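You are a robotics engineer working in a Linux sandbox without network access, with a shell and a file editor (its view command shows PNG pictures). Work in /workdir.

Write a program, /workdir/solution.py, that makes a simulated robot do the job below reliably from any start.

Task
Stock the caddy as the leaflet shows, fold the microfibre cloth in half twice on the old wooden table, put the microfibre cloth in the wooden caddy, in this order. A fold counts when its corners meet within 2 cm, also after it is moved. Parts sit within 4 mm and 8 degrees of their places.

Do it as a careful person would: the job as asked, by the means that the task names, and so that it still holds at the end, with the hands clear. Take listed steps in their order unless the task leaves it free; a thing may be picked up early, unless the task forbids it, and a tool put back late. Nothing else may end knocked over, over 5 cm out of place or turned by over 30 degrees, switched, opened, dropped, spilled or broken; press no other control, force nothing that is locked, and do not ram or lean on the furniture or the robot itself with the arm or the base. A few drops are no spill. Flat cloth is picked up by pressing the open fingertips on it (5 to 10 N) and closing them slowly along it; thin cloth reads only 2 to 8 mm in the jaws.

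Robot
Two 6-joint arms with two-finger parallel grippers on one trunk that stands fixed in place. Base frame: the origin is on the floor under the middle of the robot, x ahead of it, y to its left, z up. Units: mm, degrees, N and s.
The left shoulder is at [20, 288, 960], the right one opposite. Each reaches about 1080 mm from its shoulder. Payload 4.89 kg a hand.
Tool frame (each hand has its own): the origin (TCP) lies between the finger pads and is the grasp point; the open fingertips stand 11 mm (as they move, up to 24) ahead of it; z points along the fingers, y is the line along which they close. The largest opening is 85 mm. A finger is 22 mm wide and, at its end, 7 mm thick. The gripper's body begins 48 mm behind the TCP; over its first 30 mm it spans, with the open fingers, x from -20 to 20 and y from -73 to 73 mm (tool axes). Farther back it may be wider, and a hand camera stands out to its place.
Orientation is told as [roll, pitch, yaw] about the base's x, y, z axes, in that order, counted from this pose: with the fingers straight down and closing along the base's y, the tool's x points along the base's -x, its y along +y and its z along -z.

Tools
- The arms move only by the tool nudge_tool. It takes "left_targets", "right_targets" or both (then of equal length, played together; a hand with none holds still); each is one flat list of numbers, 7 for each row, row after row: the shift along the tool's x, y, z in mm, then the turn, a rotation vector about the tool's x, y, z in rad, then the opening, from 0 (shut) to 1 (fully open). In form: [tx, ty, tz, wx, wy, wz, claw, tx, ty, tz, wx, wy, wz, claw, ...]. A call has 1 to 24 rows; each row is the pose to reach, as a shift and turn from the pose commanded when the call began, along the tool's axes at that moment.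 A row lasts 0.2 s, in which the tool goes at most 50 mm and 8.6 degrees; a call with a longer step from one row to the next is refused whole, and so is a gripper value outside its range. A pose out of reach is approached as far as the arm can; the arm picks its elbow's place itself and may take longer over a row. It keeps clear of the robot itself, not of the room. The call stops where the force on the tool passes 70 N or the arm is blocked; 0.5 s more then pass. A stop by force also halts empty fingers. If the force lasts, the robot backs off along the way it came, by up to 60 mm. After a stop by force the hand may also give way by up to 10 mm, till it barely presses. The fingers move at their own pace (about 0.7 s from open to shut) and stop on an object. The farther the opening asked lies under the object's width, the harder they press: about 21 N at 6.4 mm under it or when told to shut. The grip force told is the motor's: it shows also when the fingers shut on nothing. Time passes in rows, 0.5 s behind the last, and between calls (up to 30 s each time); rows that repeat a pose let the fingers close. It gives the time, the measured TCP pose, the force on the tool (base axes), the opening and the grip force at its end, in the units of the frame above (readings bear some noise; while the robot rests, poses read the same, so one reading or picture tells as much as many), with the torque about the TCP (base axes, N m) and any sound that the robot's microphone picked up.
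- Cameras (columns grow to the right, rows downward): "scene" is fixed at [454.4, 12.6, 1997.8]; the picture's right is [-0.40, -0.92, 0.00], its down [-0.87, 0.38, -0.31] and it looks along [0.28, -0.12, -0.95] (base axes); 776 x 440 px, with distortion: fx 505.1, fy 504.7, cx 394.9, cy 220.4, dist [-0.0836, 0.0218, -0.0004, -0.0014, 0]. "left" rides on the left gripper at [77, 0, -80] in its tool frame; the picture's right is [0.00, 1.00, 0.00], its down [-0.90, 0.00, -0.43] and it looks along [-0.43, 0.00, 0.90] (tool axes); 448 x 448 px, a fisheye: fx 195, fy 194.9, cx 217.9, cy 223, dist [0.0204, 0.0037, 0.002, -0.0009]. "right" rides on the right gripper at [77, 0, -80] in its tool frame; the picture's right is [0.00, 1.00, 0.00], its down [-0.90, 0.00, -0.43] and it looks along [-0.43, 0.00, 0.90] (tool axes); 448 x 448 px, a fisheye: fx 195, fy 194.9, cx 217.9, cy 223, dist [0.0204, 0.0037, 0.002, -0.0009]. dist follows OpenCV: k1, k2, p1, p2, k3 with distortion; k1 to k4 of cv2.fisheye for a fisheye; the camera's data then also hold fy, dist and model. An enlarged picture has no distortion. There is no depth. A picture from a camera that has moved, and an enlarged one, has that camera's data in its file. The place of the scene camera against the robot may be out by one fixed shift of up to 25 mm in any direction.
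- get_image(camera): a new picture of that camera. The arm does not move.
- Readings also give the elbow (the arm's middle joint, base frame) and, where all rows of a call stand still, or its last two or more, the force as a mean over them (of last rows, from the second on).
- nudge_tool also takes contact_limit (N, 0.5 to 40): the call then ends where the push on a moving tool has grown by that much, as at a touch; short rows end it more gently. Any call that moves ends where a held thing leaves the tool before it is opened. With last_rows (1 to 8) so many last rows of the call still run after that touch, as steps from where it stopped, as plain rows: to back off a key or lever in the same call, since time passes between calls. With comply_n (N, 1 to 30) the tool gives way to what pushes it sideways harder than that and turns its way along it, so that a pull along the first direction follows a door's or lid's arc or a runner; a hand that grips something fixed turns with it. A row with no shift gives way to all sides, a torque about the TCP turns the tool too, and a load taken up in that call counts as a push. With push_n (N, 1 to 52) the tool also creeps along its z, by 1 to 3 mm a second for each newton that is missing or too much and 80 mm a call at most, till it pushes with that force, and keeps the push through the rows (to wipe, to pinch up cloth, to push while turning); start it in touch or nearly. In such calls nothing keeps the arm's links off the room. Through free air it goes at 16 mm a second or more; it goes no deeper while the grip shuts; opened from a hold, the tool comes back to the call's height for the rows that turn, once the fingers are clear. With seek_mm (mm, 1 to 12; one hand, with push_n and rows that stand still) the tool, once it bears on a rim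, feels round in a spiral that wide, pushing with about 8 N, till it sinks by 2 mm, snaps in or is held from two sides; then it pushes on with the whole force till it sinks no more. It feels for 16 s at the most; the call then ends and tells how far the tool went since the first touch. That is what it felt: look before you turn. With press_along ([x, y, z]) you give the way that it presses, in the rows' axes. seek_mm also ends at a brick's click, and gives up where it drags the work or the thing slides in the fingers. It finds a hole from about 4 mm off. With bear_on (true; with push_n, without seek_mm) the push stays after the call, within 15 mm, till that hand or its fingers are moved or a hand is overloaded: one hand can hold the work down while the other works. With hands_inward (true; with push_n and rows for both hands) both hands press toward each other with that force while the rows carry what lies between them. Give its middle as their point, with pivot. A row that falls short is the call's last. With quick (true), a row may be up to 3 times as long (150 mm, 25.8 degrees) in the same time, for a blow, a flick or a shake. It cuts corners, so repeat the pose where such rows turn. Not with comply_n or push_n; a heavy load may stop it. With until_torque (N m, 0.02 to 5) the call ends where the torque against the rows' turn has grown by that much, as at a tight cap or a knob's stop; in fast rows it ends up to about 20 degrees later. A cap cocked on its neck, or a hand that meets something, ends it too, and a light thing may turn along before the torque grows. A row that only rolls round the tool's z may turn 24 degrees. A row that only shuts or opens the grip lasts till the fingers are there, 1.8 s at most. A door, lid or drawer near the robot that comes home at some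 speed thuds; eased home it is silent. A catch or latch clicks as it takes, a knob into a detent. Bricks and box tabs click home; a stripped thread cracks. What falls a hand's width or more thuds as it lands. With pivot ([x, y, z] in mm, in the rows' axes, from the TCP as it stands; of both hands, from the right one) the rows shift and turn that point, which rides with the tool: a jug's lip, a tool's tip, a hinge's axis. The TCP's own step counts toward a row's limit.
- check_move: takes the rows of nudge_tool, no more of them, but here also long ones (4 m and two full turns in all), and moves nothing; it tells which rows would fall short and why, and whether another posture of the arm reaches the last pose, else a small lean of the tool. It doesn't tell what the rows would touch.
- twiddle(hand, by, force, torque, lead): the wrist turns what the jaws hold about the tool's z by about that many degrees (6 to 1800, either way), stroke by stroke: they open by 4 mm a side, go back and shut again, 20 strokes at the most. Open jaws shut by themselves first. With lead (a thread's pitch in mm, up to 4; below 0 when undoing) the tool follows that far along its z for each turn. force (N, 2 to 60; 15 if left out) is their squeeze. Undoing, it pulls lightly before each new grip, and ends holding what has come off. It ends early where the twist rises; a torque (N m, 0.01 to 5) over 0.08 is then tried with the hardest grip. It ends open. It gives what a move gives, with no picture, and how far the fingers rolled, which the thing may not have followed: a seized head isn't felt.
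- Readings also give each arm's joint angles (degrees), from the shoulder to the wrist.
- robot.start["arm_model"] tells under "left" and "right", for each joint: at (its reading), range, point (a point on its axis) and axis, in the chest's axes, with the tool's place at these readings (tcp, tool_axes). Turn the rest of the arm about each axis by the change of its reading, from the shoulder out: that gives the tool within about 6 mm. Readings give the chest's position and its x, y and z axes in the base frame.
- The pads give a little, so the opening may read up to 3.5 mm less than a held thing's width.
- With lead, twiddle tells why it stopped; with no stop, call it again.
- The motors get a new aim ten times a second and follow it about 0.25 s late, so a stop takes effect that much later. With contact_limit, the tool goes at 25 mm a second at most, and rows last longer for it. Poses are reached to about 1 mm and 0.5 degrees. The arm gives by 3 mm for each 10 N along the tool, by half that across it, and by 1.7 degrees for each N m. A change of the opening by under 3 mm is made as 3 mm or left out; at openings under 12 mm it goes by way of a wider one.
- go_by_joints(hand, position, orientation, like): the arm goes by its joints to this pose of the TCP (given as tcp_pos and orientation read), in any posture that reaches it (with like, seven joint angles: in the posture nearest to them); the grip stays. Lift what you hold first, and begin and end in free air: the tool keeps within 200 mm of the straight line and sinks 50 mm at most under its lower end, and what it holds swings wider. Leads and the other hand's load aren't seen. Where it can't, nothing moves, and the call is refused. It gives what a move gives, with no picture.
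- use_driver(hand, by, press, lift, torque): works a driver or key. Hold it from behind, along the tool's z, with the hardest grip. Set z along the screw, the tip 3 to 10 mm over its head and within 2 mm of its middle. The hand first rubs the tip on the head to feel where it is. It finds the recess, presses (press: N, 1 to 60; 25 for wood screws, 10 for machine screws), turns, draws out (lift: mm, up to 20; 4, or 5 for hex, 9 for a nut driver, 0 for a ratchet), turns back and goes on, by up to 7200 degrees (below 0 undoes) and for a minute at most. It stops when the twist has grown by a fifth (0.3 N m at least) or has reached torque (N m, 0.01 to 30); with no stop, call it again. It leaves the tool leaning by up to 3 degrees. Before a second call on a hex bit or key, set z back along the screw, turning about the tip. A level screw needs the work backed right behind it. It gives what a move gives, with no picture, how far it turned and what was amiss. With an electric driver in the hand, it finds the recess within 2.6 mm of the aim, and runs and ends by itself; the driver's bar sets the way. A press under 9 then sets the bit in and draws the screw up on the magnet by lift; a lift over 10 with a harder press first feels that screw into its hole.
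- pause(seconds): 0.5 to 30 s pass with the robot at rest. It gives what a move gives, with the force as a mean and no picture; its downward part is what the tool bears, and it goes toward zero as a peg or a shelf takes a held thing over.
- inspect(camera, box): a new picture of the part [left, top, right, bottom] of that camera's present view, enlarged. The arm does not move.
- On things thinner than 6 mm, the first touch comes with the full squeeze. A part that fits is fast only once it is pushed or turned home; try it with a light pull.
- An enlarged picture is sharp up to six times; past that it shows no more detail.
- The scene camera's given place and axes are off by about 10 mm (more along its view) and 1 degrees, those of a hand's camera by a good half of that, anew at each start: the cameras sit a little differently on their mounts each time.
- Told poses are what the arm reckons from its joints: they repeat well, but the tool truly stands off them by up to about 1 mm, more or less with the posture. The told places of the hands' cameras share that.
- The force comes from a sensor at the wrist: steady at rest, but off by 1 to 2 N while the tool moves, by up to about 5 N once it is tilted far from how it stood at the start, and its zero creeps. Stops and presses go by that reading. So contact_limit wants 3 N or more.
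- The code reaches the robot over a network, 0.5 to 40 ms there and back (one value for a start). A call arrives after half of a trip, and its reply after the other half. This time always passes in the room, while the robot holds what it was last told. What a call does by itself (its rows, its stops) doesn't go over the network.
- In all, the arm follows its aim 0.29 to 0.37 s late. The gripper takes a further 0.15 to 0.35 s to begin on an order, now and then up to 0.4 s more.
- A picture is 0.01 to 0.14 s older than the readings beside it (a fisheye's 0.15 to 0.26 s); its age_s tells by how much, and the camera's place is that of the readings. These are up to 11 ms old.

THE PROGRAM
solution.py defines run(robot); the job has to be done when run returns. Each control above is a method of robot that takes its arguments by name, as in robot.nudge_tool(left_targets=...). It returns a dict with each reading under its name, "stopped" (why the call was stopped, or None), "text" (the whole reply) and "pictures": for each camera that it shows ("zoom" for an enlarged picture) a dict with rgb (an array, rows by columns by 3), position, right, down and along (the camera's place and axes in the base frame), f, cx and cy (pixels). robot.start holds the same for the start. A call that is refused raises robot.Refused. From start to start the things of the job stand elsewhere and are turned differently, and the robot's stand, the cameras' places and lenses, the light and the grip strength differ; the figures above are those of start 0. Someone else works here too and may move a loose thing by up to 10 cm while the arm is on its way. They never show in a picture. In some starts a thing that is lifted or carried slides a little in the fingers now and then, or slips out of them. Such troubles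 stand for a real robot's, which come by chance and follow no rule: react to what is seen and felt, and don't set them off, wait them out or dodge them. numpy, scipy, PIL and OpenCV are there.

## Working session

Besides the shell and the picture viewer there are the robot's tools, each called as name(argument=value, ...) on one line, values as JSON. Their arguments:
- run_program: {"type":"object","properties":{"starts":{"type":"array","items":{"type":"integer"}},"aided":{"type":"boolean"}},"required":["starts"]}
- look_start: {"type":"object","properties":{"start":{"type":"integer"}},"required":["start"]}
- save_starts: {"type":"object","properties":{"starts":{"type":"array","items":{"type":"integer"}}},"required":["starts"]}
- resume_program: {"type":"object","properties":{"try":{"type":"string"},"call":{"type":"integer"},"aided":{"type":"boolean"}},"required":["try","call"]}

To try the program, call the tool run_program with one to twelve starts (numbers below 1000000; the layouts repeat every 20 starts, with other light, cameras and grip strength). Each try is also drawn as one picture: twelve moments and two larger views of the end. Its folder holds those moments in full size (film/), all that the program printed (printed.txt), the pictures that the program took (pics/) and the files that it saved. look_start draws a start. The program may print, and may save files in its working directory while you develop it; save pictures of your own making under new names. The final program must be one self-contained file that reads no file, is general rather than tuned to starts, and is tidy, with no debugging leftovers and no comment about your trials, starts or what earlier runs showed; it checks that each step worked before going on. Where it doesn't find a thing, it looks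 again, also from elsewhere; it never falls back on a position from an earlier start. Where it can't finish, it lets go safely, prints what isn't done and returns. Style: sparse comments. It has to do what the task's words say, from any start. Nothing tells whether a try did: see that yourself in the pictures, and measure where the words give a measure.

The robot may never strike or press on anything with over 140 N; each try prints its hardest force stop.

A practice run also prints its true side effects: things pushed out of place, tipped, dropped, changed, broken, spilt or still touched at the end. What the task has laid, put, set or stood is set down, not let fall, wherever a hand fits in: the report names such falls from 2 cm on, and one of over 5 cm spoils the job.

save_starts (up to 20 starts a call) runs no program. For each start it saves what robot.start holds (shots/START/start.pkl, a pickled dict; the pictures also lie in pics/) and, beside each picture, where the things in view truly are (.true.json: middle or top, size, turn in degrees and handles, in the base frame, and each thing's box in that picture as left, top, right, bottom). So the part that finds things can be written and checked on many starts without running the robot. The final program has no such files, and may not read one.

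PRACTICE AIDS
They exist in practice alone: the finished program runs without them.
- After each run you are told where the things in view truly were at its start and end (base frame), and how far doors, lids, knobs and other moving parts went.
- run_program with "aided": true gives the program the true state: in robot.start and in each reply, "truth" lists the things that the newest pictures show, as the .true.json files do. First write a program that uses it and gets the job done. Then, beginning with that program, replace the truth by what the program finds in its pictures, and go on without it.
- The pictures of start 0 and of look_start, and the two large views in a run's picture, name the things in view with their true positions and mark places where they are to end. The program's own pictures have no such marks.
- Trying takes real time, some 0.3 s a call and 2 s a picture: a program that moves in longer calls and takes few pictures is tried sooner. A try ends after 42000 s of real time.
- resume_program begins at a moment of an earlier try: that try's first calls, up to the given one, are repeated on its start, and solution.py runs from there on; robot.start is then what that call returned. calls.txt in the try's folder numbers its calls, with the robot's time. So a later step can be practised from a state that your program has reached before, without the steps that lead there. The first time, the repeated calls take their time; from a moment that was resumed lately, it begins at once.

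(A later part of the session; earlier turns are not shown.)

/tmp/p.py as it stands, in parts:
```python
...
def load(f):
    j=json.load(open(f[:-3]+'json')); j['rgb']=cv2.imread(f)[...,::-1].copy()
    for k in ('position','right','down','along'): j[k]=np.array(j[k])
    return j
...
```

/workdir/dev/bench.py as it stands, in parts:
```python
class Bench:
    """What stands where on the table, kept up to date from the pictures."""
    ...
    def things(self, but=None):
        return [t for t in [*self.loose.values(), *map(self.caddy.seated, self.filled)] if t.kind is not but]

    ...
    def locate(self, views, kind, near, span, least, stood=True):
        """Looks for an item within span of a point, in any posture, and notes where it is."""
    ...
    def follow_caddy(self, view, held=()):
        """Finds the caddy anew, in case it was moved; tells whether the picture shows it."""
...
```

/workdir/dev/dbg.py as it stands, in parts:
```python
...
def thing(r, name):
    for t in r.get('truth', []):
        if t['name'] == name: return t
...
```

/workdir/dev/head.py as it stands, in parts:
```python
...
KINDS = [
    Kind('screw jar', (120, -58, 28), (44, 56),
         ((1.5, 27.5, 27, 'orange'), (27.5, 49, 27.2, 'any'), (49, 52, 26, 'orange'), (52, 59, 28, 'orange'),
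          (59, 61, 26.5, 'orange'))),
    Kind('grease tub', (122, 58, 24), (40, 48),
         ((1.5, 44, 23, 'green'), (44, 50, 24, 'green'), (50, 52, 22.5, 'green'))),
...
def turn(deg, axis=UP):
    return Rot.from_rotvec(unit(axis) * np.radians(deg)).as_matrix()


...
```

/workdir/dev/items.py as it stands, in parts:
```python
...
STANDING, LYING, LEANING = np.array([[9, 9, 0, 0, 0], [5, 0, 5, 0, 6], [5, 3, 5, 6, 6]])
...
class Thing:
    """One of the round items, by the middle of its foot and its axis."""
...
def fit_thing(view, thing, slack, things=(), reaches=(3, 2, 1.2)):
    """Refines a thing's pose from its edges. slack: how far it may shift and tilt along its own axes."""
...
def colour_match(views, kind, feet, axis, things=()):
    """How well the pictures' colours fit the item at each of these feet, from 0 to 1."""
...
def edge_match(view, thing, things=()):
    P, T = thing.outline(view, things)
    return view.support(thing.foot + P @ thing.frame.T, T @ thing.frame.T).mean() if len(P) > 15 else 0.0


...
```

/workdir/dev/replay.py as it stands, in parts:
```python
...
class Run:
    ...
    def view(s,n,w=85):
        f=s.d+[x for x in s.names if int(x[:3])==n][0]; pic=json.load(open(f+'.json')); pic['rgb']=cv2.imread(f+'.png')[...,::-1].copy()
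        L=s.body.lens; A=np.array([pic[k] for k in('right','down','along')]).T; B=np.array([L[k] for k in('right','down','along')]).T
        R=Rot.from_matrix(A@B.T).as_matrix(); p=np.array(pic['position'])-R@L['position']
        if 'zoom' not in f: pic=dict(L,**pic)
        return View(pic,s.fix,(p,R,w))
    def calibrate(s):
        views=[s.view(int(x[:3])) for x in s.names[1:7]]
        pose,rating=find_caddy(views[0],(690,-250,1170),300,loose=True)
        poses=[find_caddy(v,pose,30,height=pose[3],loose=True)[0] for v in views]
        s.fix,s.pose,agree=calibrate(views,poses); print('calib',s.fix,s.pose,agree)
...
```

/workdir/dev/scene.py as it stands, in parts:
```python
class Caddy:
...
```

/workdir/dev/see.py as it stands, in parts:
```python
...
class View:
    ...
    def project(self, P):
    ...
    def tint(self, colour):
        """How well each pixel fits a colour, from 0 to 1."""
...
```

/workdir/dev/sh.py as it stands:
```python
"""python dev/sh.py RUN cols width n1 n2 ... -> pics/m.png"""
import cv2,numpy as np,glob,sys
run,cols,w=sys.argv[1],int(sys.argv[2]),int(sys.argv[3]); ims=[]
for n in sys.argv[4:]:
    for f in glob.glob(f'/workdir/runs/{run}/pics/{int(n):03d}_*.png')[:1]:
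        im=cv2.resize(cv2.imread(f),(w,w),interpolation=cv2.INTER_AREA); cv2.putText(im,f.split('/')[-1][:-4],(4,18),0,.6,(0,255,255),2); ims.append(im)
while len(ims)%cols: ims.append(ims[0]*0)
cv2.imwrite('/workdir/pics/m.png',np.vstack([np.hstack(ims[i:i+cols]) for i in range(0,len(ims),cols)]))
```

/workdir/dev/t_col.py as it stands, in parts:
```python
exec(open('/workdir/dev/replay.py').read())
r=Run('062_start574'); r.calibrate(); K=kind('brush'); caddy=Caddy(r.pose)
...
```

View /workdir/pics/m.png

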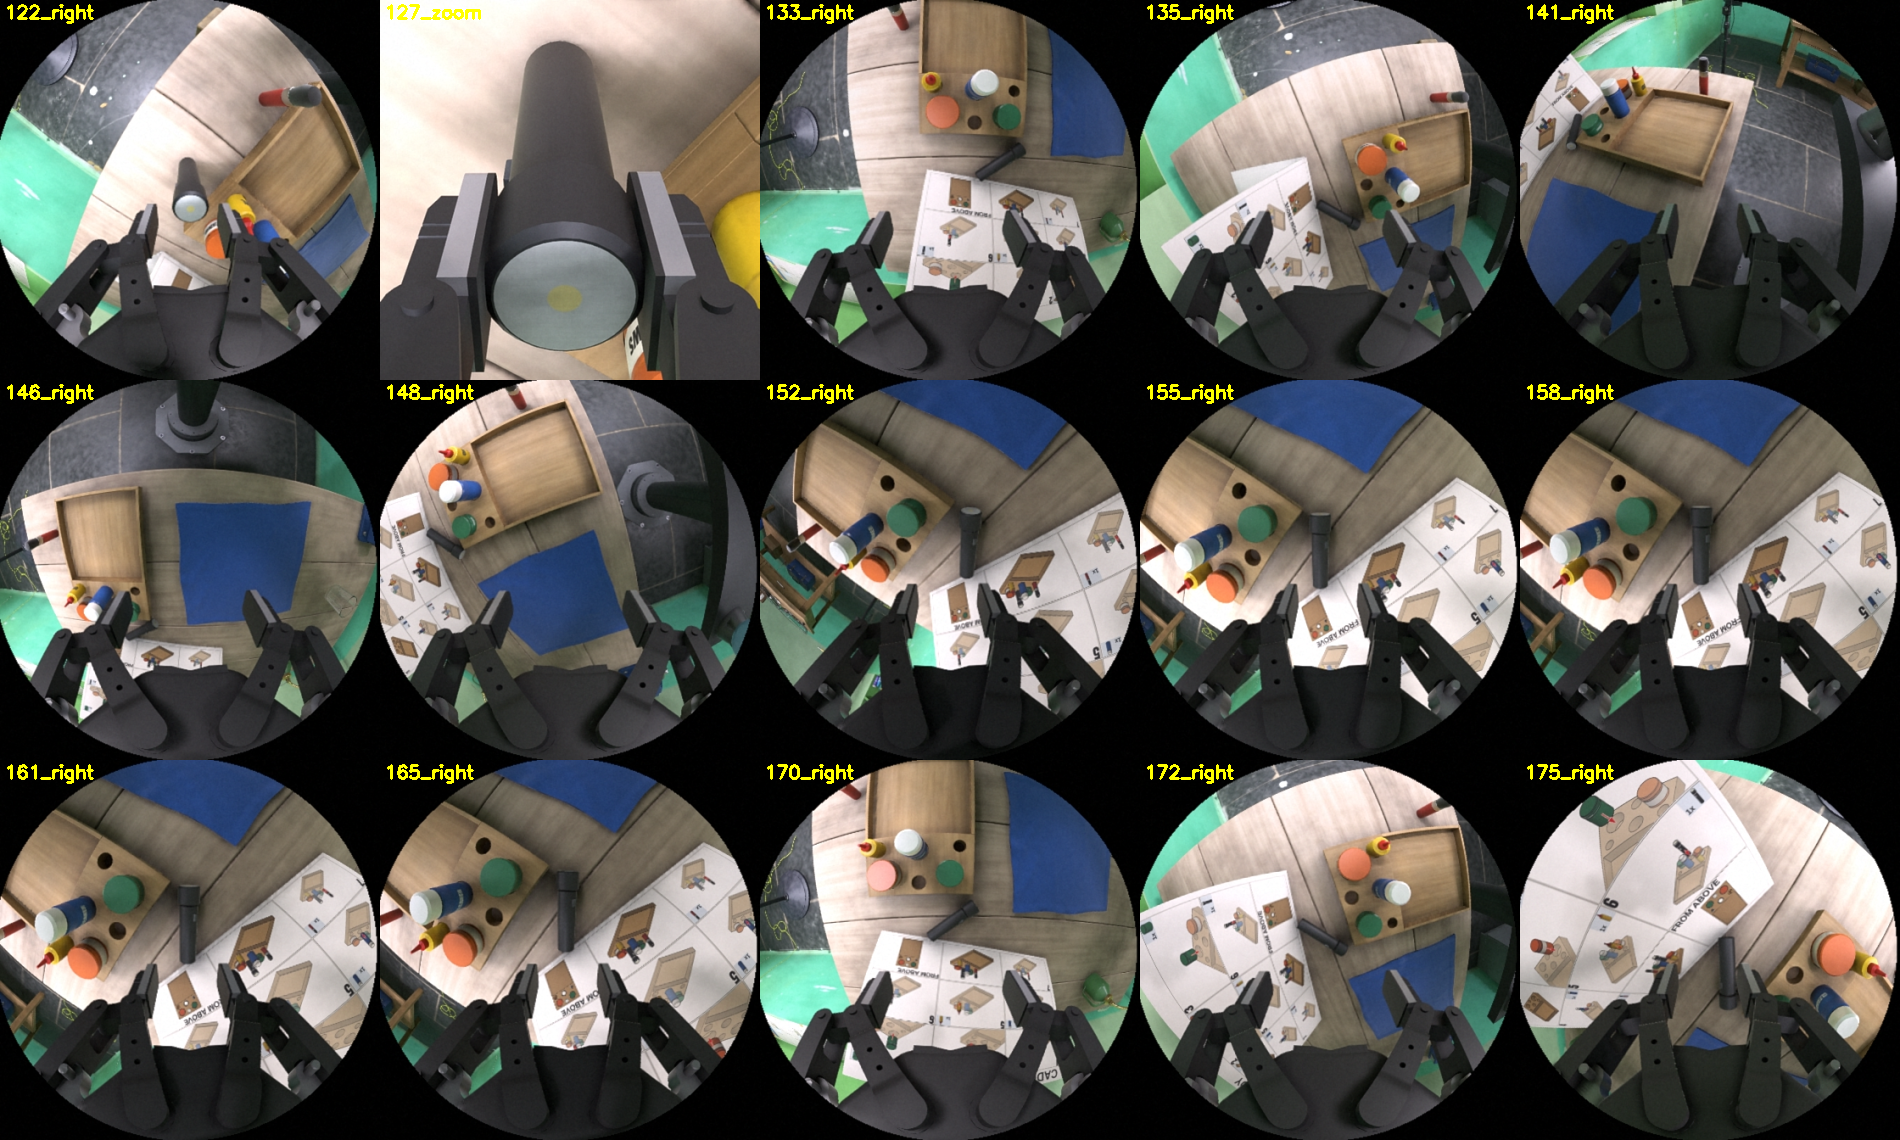

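```bash
cd /workdir && python dev/sh.py 071_start662 5 380 179 181 184 188 190 193 197 199 202 206 208 211 215 217 220 223 226 229 234 254; python - <<'E'
import json,glob
for f in sorted(glob.glob('runs/071_start662/pics/*.json')):
    n=int(f.split('/')[-1][:3])
    if 120<n<345:
        d=json.load(open(f)); print(n,d.get('position'),d.get('along'),d.get('right'))
E
sed -n 150,221p runs/071_start662/calls.txt | tr '\n' ';'; sed -n 60,75p dev/scene.py
```

```text
122 [642.9, -460.2, 977.1] [0.3383, 0.2648, -0.903] [-0.6101, 0.7923, 0.0037]
127 [642.6, -458.3, 941.8] [0.3387, 0.2647, -0.9029] [-0.6102, 0.7922, 0.0033]
133 [749.3, -304.3, 1089.5] [0.4332, 0.0015, -0.9012] [0.0008, 1.0, 0.0019]
135 [799.9, -414.6, 1090.2] [0.1464, 0.3991, -0.9051] [-0.9395, 0.3425, -0.0009]
141 [433.9, -50.3, 1018.0] [0.1188, -0.3456, -0.9309] [-0.9458, -0.3246, -0.0002]
146 [490.3, -54.9, 1089.8] [0.426, 0.0046, -0.9048] [-0.0029, 1.0, 0.0037]
148 [538.7, -165.4, 1089.6] [0.1506, 0.3999, -0.9041] [-0.9384, 0.3456, -0.0034]
152 [785.9, -59.5, 972.5] [0.2178, -0.6458, -0.7317] [0.7866, 0.56, -0.2602]
155 [803.0, -107.0, 995.5] [0.2638, -0.3465, -0.9002] [0.7942, 0.6076, -0.0011]
158 [808.7, -118.5, 991.4] [0.2602, -0.34, -0.9037] [0.7943, 0.6074, 0.0003]
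161 [801.3, -126.0, 991.5] [0.2606, -0.3399, -0.9036] [0.7945, 0.6073, 0.0007]
165 [814.6, -139.6, 991.0] [0.2665, -0.3447, -0.9001] [0.7889, 0.6145, -0.0017]
170 [749.6, -199.5, 1089.3] [0.4348, 0.0002, -0.9006] [0.0054, 1.0, 0.0029]
172 [799.7, -310.2, 1090.0] [0.1436, 0.4034, -0.9037] [-0.9411, 0.3382, 0.0015]
175 [876.2, -279.7, 1010.3] [0.113, 0.2856, -0.9516] [-0.8117, -0.5259, -0.2542]
179 [749.5, -221.2, 1089.2] [0.4329, -0.0016, -0.9014] [0.0002, 1.0, -0.0017]
181 [798.8, -331.6, 1090.1] [0.1483, 0.4064, -0.9016] [-0.9383, 0.3458, 0.0016]
184 [875.8, -278.9, 1010.5] [0.1139, 0.2851, -0.9517] [-0.8121, -0.5252, -0.2545]
188 [750.5, -219.4, 1090.2] [0.4287, -0.0043, -0.9034] [0.0035, 1.0, -0.0031]
190 [799.1, -331.0, 1089.7] [0.1496, 0.4057, -0.9017] [-0.9397, 0.342, -0.002]
193 [884.5, -271.3, 1006.5] [0.0105, 0.2216, -0.9751] [-0.841, -0.5256, -0.1284]
197 [749.6, -218.4, 1089.2] [0.4308, -0.0035, -0.9025] [0.0007, 1.0, -0.0036]
199 [799.8, -329.4, 1090.0] [0.1472, 0.404, -0.9028] [-0.9401, 0.3409, -0.0008]
202 [875.4, -279.2, 1010.7] [0.116, 0.2857, -0.9512] [-0.8125, -0.5237, -0.2563]
206 [750.1, -219.8, 1090.0] [0.4302, -0.0006, -0.9028] [0.0, 1.0, -0.0005]
208 [799.7, -330.8, 1089.4] [0.1468, 0.4037, -0.9031] [-0.9377, 0.3475, 0.0029]
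211 [874.6, -278.8, 1010.8] [0.1187, 0.2881, -0.9502] [-0.8082, -0.528, -0.261]
215 [749.3, -219.4, 1090.2] [0.4294, -0.0069, -0.9031] [0.0035, 1.0, -0.006]
217 [799.5, -329.9, 1089.4] [0.1477, 0.4032, -0.9032] [-0.9405, 0.3397, -0.0021]
220 [875.1, -280.0, 1010.6] [0.1161, 0.2912, -0.9496] [-0.8161, -0.517, -0.2584]
223 [875.4, -240.8, 1026.5] [0.2323, 0.137, -0.963] [-0.6542, -0.7107, -0.2589]
226 [911.8, -186.6, 993.9] [-0.3934, 0.1608, -0.9052] [-0.3843, -0.9232, 0.0031]
229 [873.7, -243.4, 1025.8] [0.2353, 0.1289, -0.9633] [-0.6784, -0.688, -0.2578]
234 [750.3, -203.6, 1090.2] [0.4312, -0.0028, -0.9022] [0.0015, 1.0, -0.0023]
236 [799.6, -314.8, 1089.8] [0.145, 0.4058, -0.9024] [-0.9406, 0.3395, 0.0014]
238 [875.6, -278.9, 1010.6] [0.1187, 0.2822, -0.952] [-0.8158, -0.5187, -0.2555]
243 [750.5, -221.0, 1090.3] [0.4292, -0.0009, -0.9032] [-0.0019, 1.0, -0.002]
245 [799.3, -331.0, 1089.4] [0.1452, 0.4033, -0.9035] [-0.9399, 0.3415, 0.0014]
247 [876.1, -279.6, 1010.2] [0.1177, 0.2905, -0.9497] [-0.8139, -0.5197, -0.2599]
252 [750.4, -219.5, 1089.3] [0.4305, -0.0034, -0.9025] [0.0037, 1.0, -0.0019]
254 [799.7, -330.9, 1090.1] [0.1443, 0.4055, -0.9027] [-0.9408, 0.3388, 0.0017]
150 357.3 s nudge_tool;151 357.3 s get_image;152 372.0 s nudge_tool;153 372.0 s get_image;154 376.8 s nudge_tool;155 377.7 s nudge_tool;156 382.6 s nudge_tool;157 382.6 s get_image;158 385.7 s nudge_tool;159 385.7 s get_image;160 400.1 s nudge_tool;161 400.1 s get_image;162 404.0 s nudge_tool;163 404.9 s nudge_tool;164 409.6 s nudge_tool;165 409.6 s get_image;166 412.6 s nudge_tool;167 412.6 s get_image;168 427.2 s nudge_tool;169 427.2 s get_image;170 432.1 s nudge_tool;171 433.0 s nudge_tool;172 437.9 s nudge_tool;173 437.9 s get_image;174 440.9 s nudge_tool;175 440.9 s get_image;176 456.3 s nudge_tool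;177 456.3 s get_image;178 460.6 s nudge_tool;179 461.5 s nudge_tool;180 466.4 s nudge_tool;181 466.4 s get_image;182 469.5 s nudge_tool;183 469.6 s get_image;184 484.7 s nudge_tool;185 484.7 s get_image;186 487.0 s nudge_tool;187 490.4 s nudge_tool;188 490.4 s get_image;189 492.5 s nudge_tool;190 496.4 s nudge_tool;191 496.4 s get_image;192 498.0 s nudge_tool;193 502.4 s nudge_tool;194 502.4 s get_image;195 507.0 s nudge_tool;196 507.9 s nudge_tool;197 513.4 s nudge_tool;198 513.4 s get_image;199 516.5 s nudge_tool;200 516.5 s get_image;201 530.9 s nudge_tool;202 530.9 s get_image;203 535.6 s nudge_tool;204 536.5 s nudge_tool;205 541.3 s nudge_tool;206 541.4 s get_image;207 544.3 s nudge_tool;208 544.3 s get_image;209 559.6 s nudge_tool;210 559.6 s get_image;211 564.4 s nudge_tool;212 565.3 s nudge_tool;213 570.2 s nudge_tool;214 570.2 s get_image;215 573.1 s nudge_tool;216 573.1 s get_image;217 585.1 s nudge_tool;218 586.0 s nudge_tool;219 587.7 s nudge_tool;220 588.6 s nudge_tool;def leaflet_cloud(foot, yaw):
    front = page(*np.meshgrid(np.linspace(-1.02, 1.02, 36), np.linspace(0, 1, 24))) - [5, 0, 0]
    return foot + np.vstack([front, front[np.abs(front[:, 1]) > 205] * [-1, 1, 1]]) @ turn(yaw).T


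def find_edge(views, caddy):
    """The x of the table's near edge, and a rating."""
    xs = np.arange(caddy.top[0] - 420, caddy.top[0] - 140)
    G = grid(xs, caddy.top[1] + np.arange(-160, 480, 8), [TABLE])[:, :, 0]
    total, count = np.zeros((2, len(xs)))
    for view in views:
        seen = view.sees(G, [caddy])
        near, far = (sum(view.flat(view.tone[..., 0], G + [s * d, 0, 0]) for d in (2, 5, 9)) / 3 for s in (-1, 1))
        total += (seen * np.tanh((far - near) / 2)).sum(1)
        count += seen.sum(1)
    rating = gaussian_filter1d(total / (count + 20), 2)
```

View /workdir/pics/m.png

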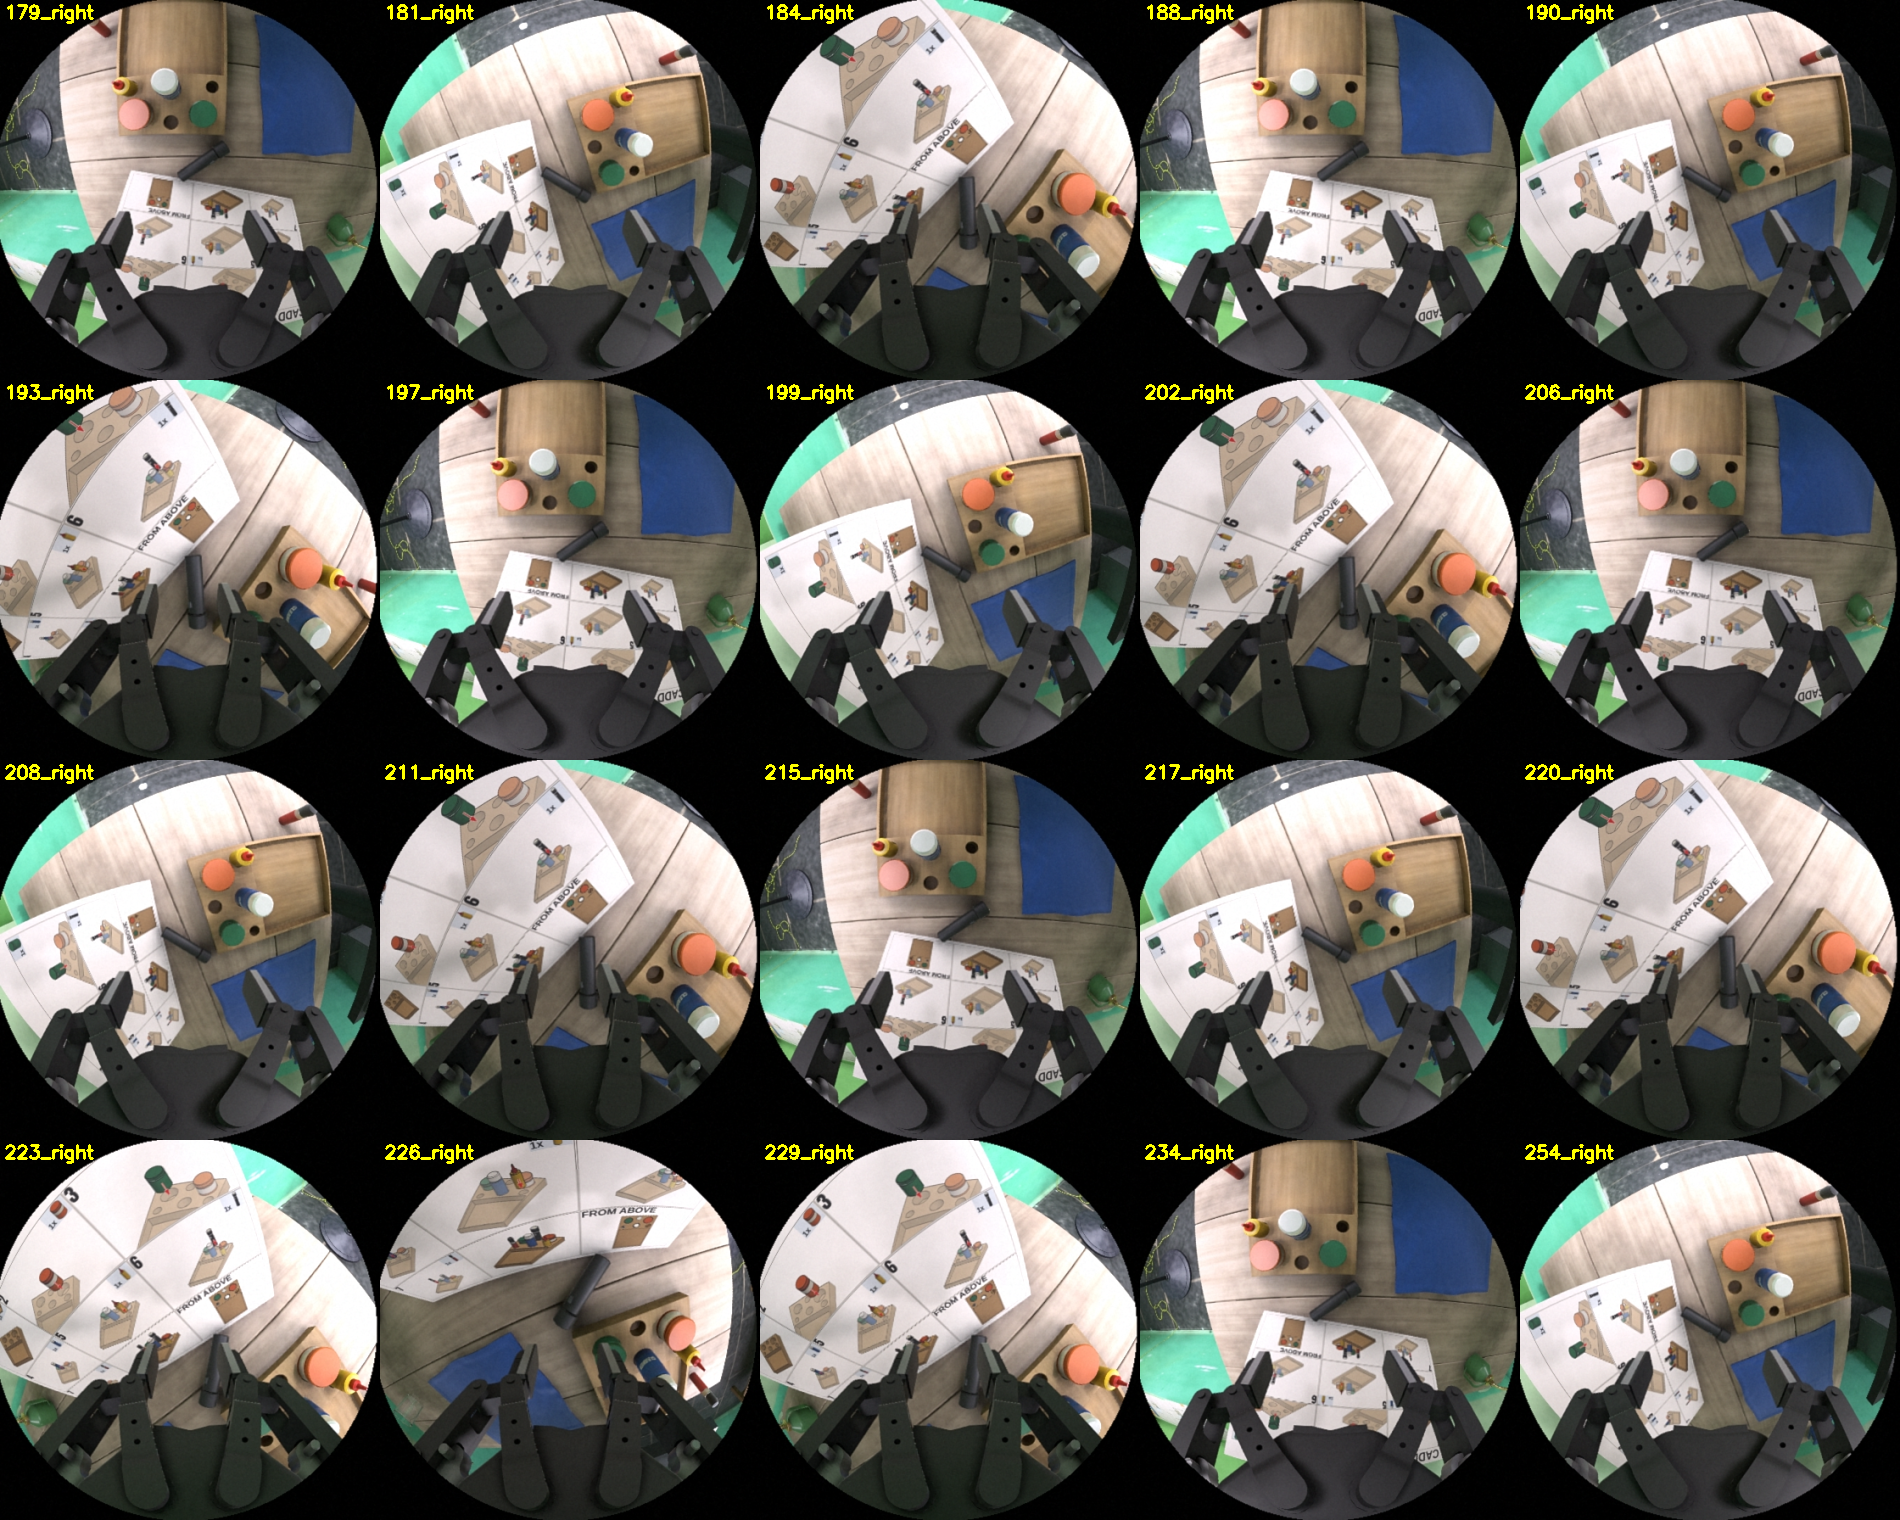

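save_starts(starts=[662,667])

```text
shots/662: start.pkl, pics/000_scene.true.json, pics/000_right.true.json, pics/000_left.true.json
shots/667: start.pkl, pics/000_scene.true.json, pics/000_right.true.json, pics/000_left.true.json
```

```bash
cd /workdir && cat dev/see.py
```

```text
class Boxes:
    """Boxes in a frame, as something that hides the view."""

    def __init__(self, p, R, boxes):
        self.p, self.R, self.boxes = p, R, np.array(boxes, float)

    def blocks(self, eye, P, grow=0.0):
        o, d = (eye - self.p) @ self.R, (P - eye) @ self.R
        d = np.where(np.abs(d) < 1e-6, 1e-6, d)
        hit = np.zeros(P.shape[:-1], bool)
        for low, high in self.boxes:
            a, b = (low - grow - o) / d, (high + grow - o) / d
            enter, leave = np.minimum(a, b).max(-1), np.maximum(a, b).min(-1)
            hit |= (enter <= leave) & (enter <= 1) & (leave >= 0)
        return hit


class View:
    """A picture with its camera. fix: how that camera truly sits (shift, turn), in its own axes."""

    def __init__(self, pic, fix, hand=None):
        self.pic, self.hand = pic, hand
        self.rgb = np.asarray(pic['rgb'])
        self.f = np.array([pic['f'], pic.get('fy', pic['f'])], float)
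        self.c = np.array([pic['cx'], pic['cy']]) - 0.5
        self.fisheye = pic.get('model') == 'fisheye'
        self.told = Rot.from_matrix(np.array([pic[k] for k in ('right', 'down', 'along')], float).T)
        self.tone = np.sqrt(self.rgb.astype('f4'))
        self.tints = None
        self.mount(fix)

    def mount(self, fix):
        self.eye = np.asarray(self.pic['position'], float) + self.told.apply(fix[:3])
        self.axes = (self.told * Rot.from_rotvec(fix[3:])).as_matrix()

    def project(self, P):
        d = (P - self.eye) @ self.axes
        if self.fisheye:
            r = np.maximum(np.hypot(d[..., 0], d[..., 1]), 1e-9)
            a = np.minimum(np.arctan2(r, d[..., 2]), 1.5)
            s = a * np.polyval([*self.pic['dist'][::-1], 1], a * a) / r
        else:
            s = 1 / np.maximum(d[..., 2], 1e-3)
        return d[..., :2] * s[..., None] * self.f + self.c

    def inside(self, uv):
        ok = ((uv > 4) & (uv < np.array(self.rgb.shape[1::-1]) - 5)).all(-1)
        return ok & (np.linalg.norm(uv - self.c, axis=-1) < 212) if self.fisheye else ok

    def sees(self, P, things=()):
        """Which points are in the picture, hidden neither by the hand nor by the things."""
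        p, R, width = self.hand
        ok = self.inside(self.project(P)) & ~Boxes(p, R, hand_boxes(width)[:-1]).blocks(self.eye, P)
        for thing in things:
            ok &= ~thing.blocks(self.eye, P, 1.5)
        return ok

    def flat(self, image, P):
        uv = self.project(P).astype('f4')
        return cv2.remap(image, uv[..., 0], uv[..., 1], cv2.INTER_LINEAR, borderMode=cv2.BORDER_REPLICATE)

    def tint(self, colour):
        """How well each pixel fits a colour, from 0 to 1."""
        if self.tints is None:
            h, s, v = cv2.split(cv2.cvtColor(cv2.GaussianBlur(self.rgb.astype('f4') / 255, (0, 0), 0.6),
                                             cv2.COLOR_RGB2HSV))
            h, burnt, v = (h + 60) % 360 - 60, ramp(v, 0.9, 0.97), v / np.percentile(v, 85)
            self.tints = {name: ramp(h, a, b) * ramp(h, d, c) * ramp(s, *strong) * ramp(v, 0.06, 0.14)
                          for name, (a, b, c, d, strong) in HUES.items()}
            light_yellow = burnt * ramp(h, 48, 54) * ramp(h, 68, 62) * ramp(s, 0.14, 0.28)
            self.tints.update(white=ramp(s, 0.36, 0.16) * ramp(v, 0.25, 0.55), any=np.ones_like(v),
                              black=ramp(v, 0.5, 0.33) * ramp(s, 0.55, 0.38), pale=1 - s,
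                              grey=ramp(v, 0.85, 0.55) * ramp(s * ramp(v, 0, 0.3), 0.4, 0.24),
                              steel=1 - 0.8 * self.tints['red'], burnt=burnt * ramp(s, 0.45, 0.3),
                              yellow=np.maximum(self.tints['yellow'], light_yellow))
        return self.tints[colour]

    def shows(self, colour, P):
        uv = np.clip(np.round(self.project(P)).astype(int), 0, np.array(self.rgb.shape[1::-1]) - 1)
        return self.tint(colour)[uv[..., 1], uv[..., 0]]

    def edges(self, P, T, reach, image=None):
        """The strongest edge within reach (px) of each point, across its tangent: place, normal, strength."""
        uv = self.project(P)
        t = unit(self.project(P + 0.2 * T) - uv)
        n = t[:, ::-1] * [1, -1]
        s = np.arange(-reach - 2.5, reach + 2.6, 0.5)
        cut = 0
        for k in (-1, 0, 1):
            q = ((uv + k * t)[:, None] + n[:, None] * s[:, None]).astype('f4')
            cut = cut + cv2.remap(self.tone if image is None else image, q[..., 0], q[..., 1], cv2.INTER_CUBIC,
                                  borderMode=cv2.BORDER_REPLICATE) / 3
        g = np.linalg.norm(np.atleast_3d(gaussian_filter1d(cut, 1.5, axis=1, order=1)), axis=2)
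        peaks = g * (g >= maximum_filter(g, (1, 3))) * np.exp(-0.5 * (s / reach) ** 2)
        i = np.argmax(peaks[:, 4:-4], 1) + 4
        a, b, c = (g[np.arange(len(i)), i + k] for k in (-1, 0, 1))
        off = s[i] + 0.5 * np.clip(0.5 * (a - c) / np.minimum(a - 2 * b + c, -1e-6), -1, 1)
        return uv + n * off[:, None], n, b * (b >= np.maximum(a, c))

    def contrast(self, P, T, shifts):
        """For each shift of the points, how much of them lies on edges along their tangents, from 0 to 1."""
        step = max(1.0, 1.2 * self.f[0] / np.linalg.norm(P.mean(0) - self.eye))
        n = unit(self.project(P + 0.2 * T) - self.project(P))[:, ::-1] * [step, -step]
        uv = self.project(P + shifts[:, None])
        a, b = (cv2.remap(self.tone, *cv2.split((uv + s * n).astype('f4')), cv2.INTER_LINEAR,
                          borderMode=cv2.BORDER_REPLICATE) for s in (-1, 1))
        change = np.linalg.norm(a - b, axis=2)
        return (change / (change + 1.2)).mean(1)

    def misfit(self, P, found, normals):
        return ((self.project(P) - found) * normals).sum(1)

    def support(self, P, T, mm=0.7):
        """How well an edge bears out each point, from 0 to 1."""
        slack = max(0.8, mm * self.f[0] / np.median(np.linalg.norm(P - self.eye, axis=1)))
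        found, n, strength = self.edges(P, T, 3 * slack)
        return ramp(strength, 0.04, 0.14) * ramp(np.abs(self.misfit(P, found, n)), 1.6 * slack, 0.6 * slack)


def solve(residuals, x, scale=0.7):
    """Least squares that shrugs off outliers."""
    for loss in ('soft_l1', 'cauchy'):
        x = x + least_squares(lambda d: residuals(x + d), np.zeros(len(x)), loss=loss, f_scale=scale,
                              x_scale='jac', max_nfev=25).x
    return x


def track(view, pose, outline, place, reaches, prior=None):
    """Fits pose to the picture's edges. outline(pose) gives model points and tangents, place their frame."""
    for reach in reaches:
        P, T = outline(pose)
        if len(P) < 12:
            break
        o, R = place(pose)
        scale = view.f[0] / np.median(np.linalg.norm(o + P @ R.T - view.eye, axis=1))
        found, n, strength = view.edges(o + P @ R.T, T @ R.T, max(1.5, reach * scale))
        weight = ramp(strength, 0.03, 0.15)

        def residuals(q):
            o, R = place(q)
            return np.r_[weight * view.misfit(o + P @ R.T, found, n), prior(q) if prior else []]

        pose = solve(residuals, pose, max(0.6, 0.25 * scale))
    return pose


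def caddy_frame(pose):
    return np.array([pose[0], pose[1], pose[3]]), turn(pose[2])


def caddy_edges(filled):
    """Points and tangents of the edges of the caddy's top."""
    P, T = [], []
    for kind in KINDS:
        if kind not in filled:
            x, y, r = kind.hole
            P.append([x, y, 0] + r * ring(40))
            T.append(np.cross(UP, ring(40)))
    for x0, x1, y in ((-160, 160, 103), (-154, 45, 97)):
        corners = np.array([[x0, -y, 0], [x1, -y, 0], [x1, y, 0], [x0, y, 0]], float)
        for a, b in zip(corners, np.roll(corners, -1, 0)):
            P.append(np.linspace(a, b, int(np.linalg.norm(b - a) / 5))[1:-1])
            T.append(np.tile(unit(b - a), (len(P[-1]), 1)))
    return np.vstack(P), np.vstack(T)


def caddy_guesses(view, near, span, filled, things, height):
    """The likeliest poses (x, y, yaw, height) of the caddy within span of a point."""
    cell, pad = 2.0, 100
    steps = np.arange(-int(span / cell) - pad, int(span / cell) + pad + 1) * cell
    G = grid(near[0] + steps, near[1] + steps, [height])[:, :, 0]
    seen = view.sees(G, things).astype('f4')
    flat = cv2.GaussianBlur(view.flat(view.tone, G), (0, 0), 0.7)
    gx, gy = np.gradient(flat, axis=(0, 1))
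    energy = (gx * gx + gy * gy).sum(2) + 0.05
    fields = [cv2.GaussianBlur(f.sum(2) / energy * seen, (0, 0), 0.7) for f in (gx * gx - gy * gy, 2 * gx * gy)]
    P, T = caddy_edges(filled)
    guesses = []
    for yaw in np.arange(-42, 42.1, 1.5):
        i, j = np.round((P @ turn(yaw).T)[:, :2] / cell + pad).astype(int).T
        t = T @ turn(yaw).T
        masks = np.zeros((3, 2 * pad + 1, 2 * pad + 1), 'f4')
        masks[:, i, j] = t[:, 1] ** 2 - t[:, 0] ** 2, -2 * t[:, 0] * t[:, 1], np.ones(len(t))
        a, b, count = (cv2.matchTemplate(f, m, cv2.TM_CCORR) for f, m in zip(fields + [seen], masks))
        score = (a + b) / np.maximum(count, 0.45 * len(P))
        for _ in range(2):
            i, j = np.unravel_index(score.argmax(), score.shape)
            guesses.append((score[i, j], np.r_[G[i + pad, j + pad, :2], yaw, height]))
            score[max(i - 2, 0):i + 3, max(j - 2, 0):j + 3] = 0
    return [pose for _, pose in sorted(guesses, key=lambda g: -g[0])[:4]]


def fit_caddy(view, pose, filled, things, loose=False):
    """Refines a pose of the caddy (its height too, if loose) and rates it from 0 to 1."""
    P, T = caddy_edges(filled)

    def outline(q):
        o, R = caddy_frame(q)
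        ok = view.sees(o + P @ R.T, things)
        return P[ok], T[ok]

    height = pose[3]
    pose = track(view, pose, outline, lambda q: caddy_frame(q if loose else [*q[:3], height]),
                 (5, 4, 3, 2, 1.5) if loose else (2.5, 2, 1.2), lambda q: [0.01 * (q[3] - height)])
    (p, t), (o, R) = outline(pose), caddy_frame(pose)
    if len(p) < 40:
        return pose, 0.0
    return pose, view.support(o + p @ R.T, t @ R.T, 1.2 if loose else 0.7).sum() / max(len(p), 0.3 * len(P))


def find_caddy(view, near, span, filled=(), things=(), height=RIM, loose=False):
    guesses = caddy_guesses(view, near, span, filled, things, height)
    return max((fit_caddy(view, g, filled, things, loose) for g in guesses), key=lambda fit: fit[1])


def calibrate(views, poses):
    """The camera's true mounting and the caddy's pose from several views of it, with the share of edges that agree."""
    P, T = caddy_edges(())
    poses = list(poses)
    x = np.r_[np.zeros(6), np.mean(poses, 0)]
    for reach in (4, 2.5):
        marks = []
        for view, pose in zip(views, poses):
            o, R = caddy_frame(pose)
            ok = view.sees(o + P @ R.T)
            found, n, strength = view.edges(o + P[ok] @ R.T, T[ok] @ R.T, reach)
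            marks.append((P[ok][strength > 0.08], found[strength > 0.08], n[strength > 0.08]))

        def residuals(x):
            o, R = caddy_frame(x[6:])
            for view in views:
                view.mount(x[:6] * MOUNT)
            return np.concatenate([v.misfit(o + p @ R.T, found, n) for v, (p, found, n) in zip(views, marks)])

        x = solve(residuals, x)
        agree = np.split(np.abs(residuals(x)) < 1.5, np.cumsum([len(m[0]) for m in marks])[:-1])
        poses = [x[6:]] * len(views)
    return x[:6] * MOUNT, x[6:], min(a.mean() for a in agree)


MOUNT = np.array([1, 1, 1, 0.003, 0.003, 0.003])
```

```bash
cd /workdir && cat > dev/t_662.py <<'E'
exec(open('/workdir/dev/replay.py').read())
def note(*a,thing=None,**k):
    if a[0] in('locate','fallen'): print('    ',*[round(x,2) if isinstance(x,float) else x for x in a], *(() if thing is None else (thing.middle.round(1),thing.axis.round(2))))
r=Run('071_start662'); r.calibrate()
b=Bench(r.body); b.caddy=Caddy(r.pose); b.filled=KINDS[:4]; b.edge=450; k=KINDS[4]
a=turn(128)[:,0]; true=Thing(k,np.array([851,-185,765.5])-a*58.7,a)
ims=[]
for n,w in ((133,85),(135,85),(152,39),(155,39),(158,39),(161,39),(175,39),(184,39),(193,39),(202,39),(223,39),(226,47)):
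    v=r.view(n,w); b.filled=KINDS[:4]; b.follow_caddy(v); others=[b.caddy,*b.things(k)]
    t=fit_thing(v,true,LYING,others)
    print(n,'true: colour %.2f edge %.2f'%(colour_match([v],k,t.foot[None],t.axis,others)[0],edge_match(v,t,others)),t.middle.round(1),t.axis.round(2))
    b.locate([v],k,true.middle,15,0.22,False)
    c=v.project(true.middle[None])[0].astype(int); sl=np.s_[max(0,c[1]-70):max(0,c[1]-70)+140,c[0]-70:c[0]+70]
    A=cv2.resize(v.rgb[sl][...,::-1],None,fx=2.2,fy=2.2); B=cv2.resize((v.tint('black')[sl]*255).astype('u1'),None,fx=2.2,fy=2.2)
    cv2.putText(A,str(n),(4,18),0,.6,(0,255,255),2); ims.append(np.vstack([A,cv2.cvtColor(B,cv2.COLOR_GRAY2BGR)]))
cv2.imwrite('/workdir/pics/m.png',np.vstack([np.hstack(ims[:6]),np.hstack(ims[6:])]))
E
python dev/t_662.py
```

```text
calib [-1.88  6.59 -4.71 -0.   -0.    0.01] [ 631.07 -247.51   -0.91  780.02] 0.8316326530612245
133 true: colour 0.50 edge 0.77 [ 850.5 -186.5  765.5] [-0.59  0.81  0.  ]
     fallen 0.35
     locate torch 1 15 0.35 [ 850.7 -187.1  765.5] [ 0.53 -0.85  0.  ]
135 true: colour 0.48 edge 0.91 [ 850.7 -186.9  765.5] [-0.59  0.81  0.  ]
     fallen 0.32
     locate torch 1 15 0.32 [ 853.5 -184.9  765.5] [-0.51  0.86  0.  ]
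152 true: colour 0.72 edge 0.75 [ 850.9 -185.2  765.5] [-0.6  0.8  0. ]
     fallen 0.32
     locate torch 1 15 0.31 [ 849.2 -167.5  808.8] [0. 0. 1.]
155 true: colour 0.67 edge 0.72 [ 850.5 -185.1  765.5] [-0.6  0.8  0. ]
     fallen 0.35
     locate torch 1 15 0.32 [ 850.  -187.9  808.8] [0. 0. 1.]
158 true: colour 0.68 edge 0.69 [ 850.2 -185.7  765.5] [-0.6  0.8  0. ]
     fallen 0.34
     locate torch 1 15 0.34 [ 855.6 -182.5  765.5] [-0.48  0.87  0.  ]
161 true: colour 0.66 edge 0.70 [ 850.4 -185.5  765.5] [-0.59  0.81  0.  ]
     fallen 0.35
     locate torch 1 15 0.35 [ 852.2 -184.4  765.5] [-0.55  0.84  0.  ]
175 true: colour 0.42 edge 0.80 [ 850.  -186.1  765.5] [-0.59  0.8   0.  ]
     fallen 0.25
     locate torch 1 15 0.13 [ 841.7 -173.7  808.8] [0. 0. 1.]
184 true: colour 0.41 edge 0.88 [ 850.3 -186.3  765.5] [-0.59  0.81  0.  ]
     fallen 0.28
     locate torch 1 15 0.13 [ 840.  -176.7  808.8] [0. 0. 1.]
193 true: colour 0.49 edge 0.76 [ 850.6 -186.1  765.5] [-0.59  0.8   0.  ]
     fallen 0.31
     locate torch 1 15 0.31 [ 864.8 -186.4  765.5] [ 0.97 -0.24  0.  ]
202 true: colour 0.40 edge 0.87 [ 850.4 -186.4  765.5] [-0.59  0.8   0.  ]
     fallen 0.28
     locate torch 1 15 0.16 [ 839.9 -168.3  808.8] [0. 0. 1.]
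223 true: colour 0.01 edge 0.73 [ 850.2 -186.3  765.5] [-0.59  0.81  0.  ]
     fallen 0.25
     locate torch 1 15 0.18 [ 842.5 -159.8  808.8] [0. 0. 1.]
226 true: colour 0.48 edge 0.58 [ 850.6 -186.4  765.5] [-0.6  0.8  0. ]
     fallen 0.39
     locate torch 1 15 0.39 [ 857.  -182.7  765.5] [ 0.53 -0.85  0.  ]
```

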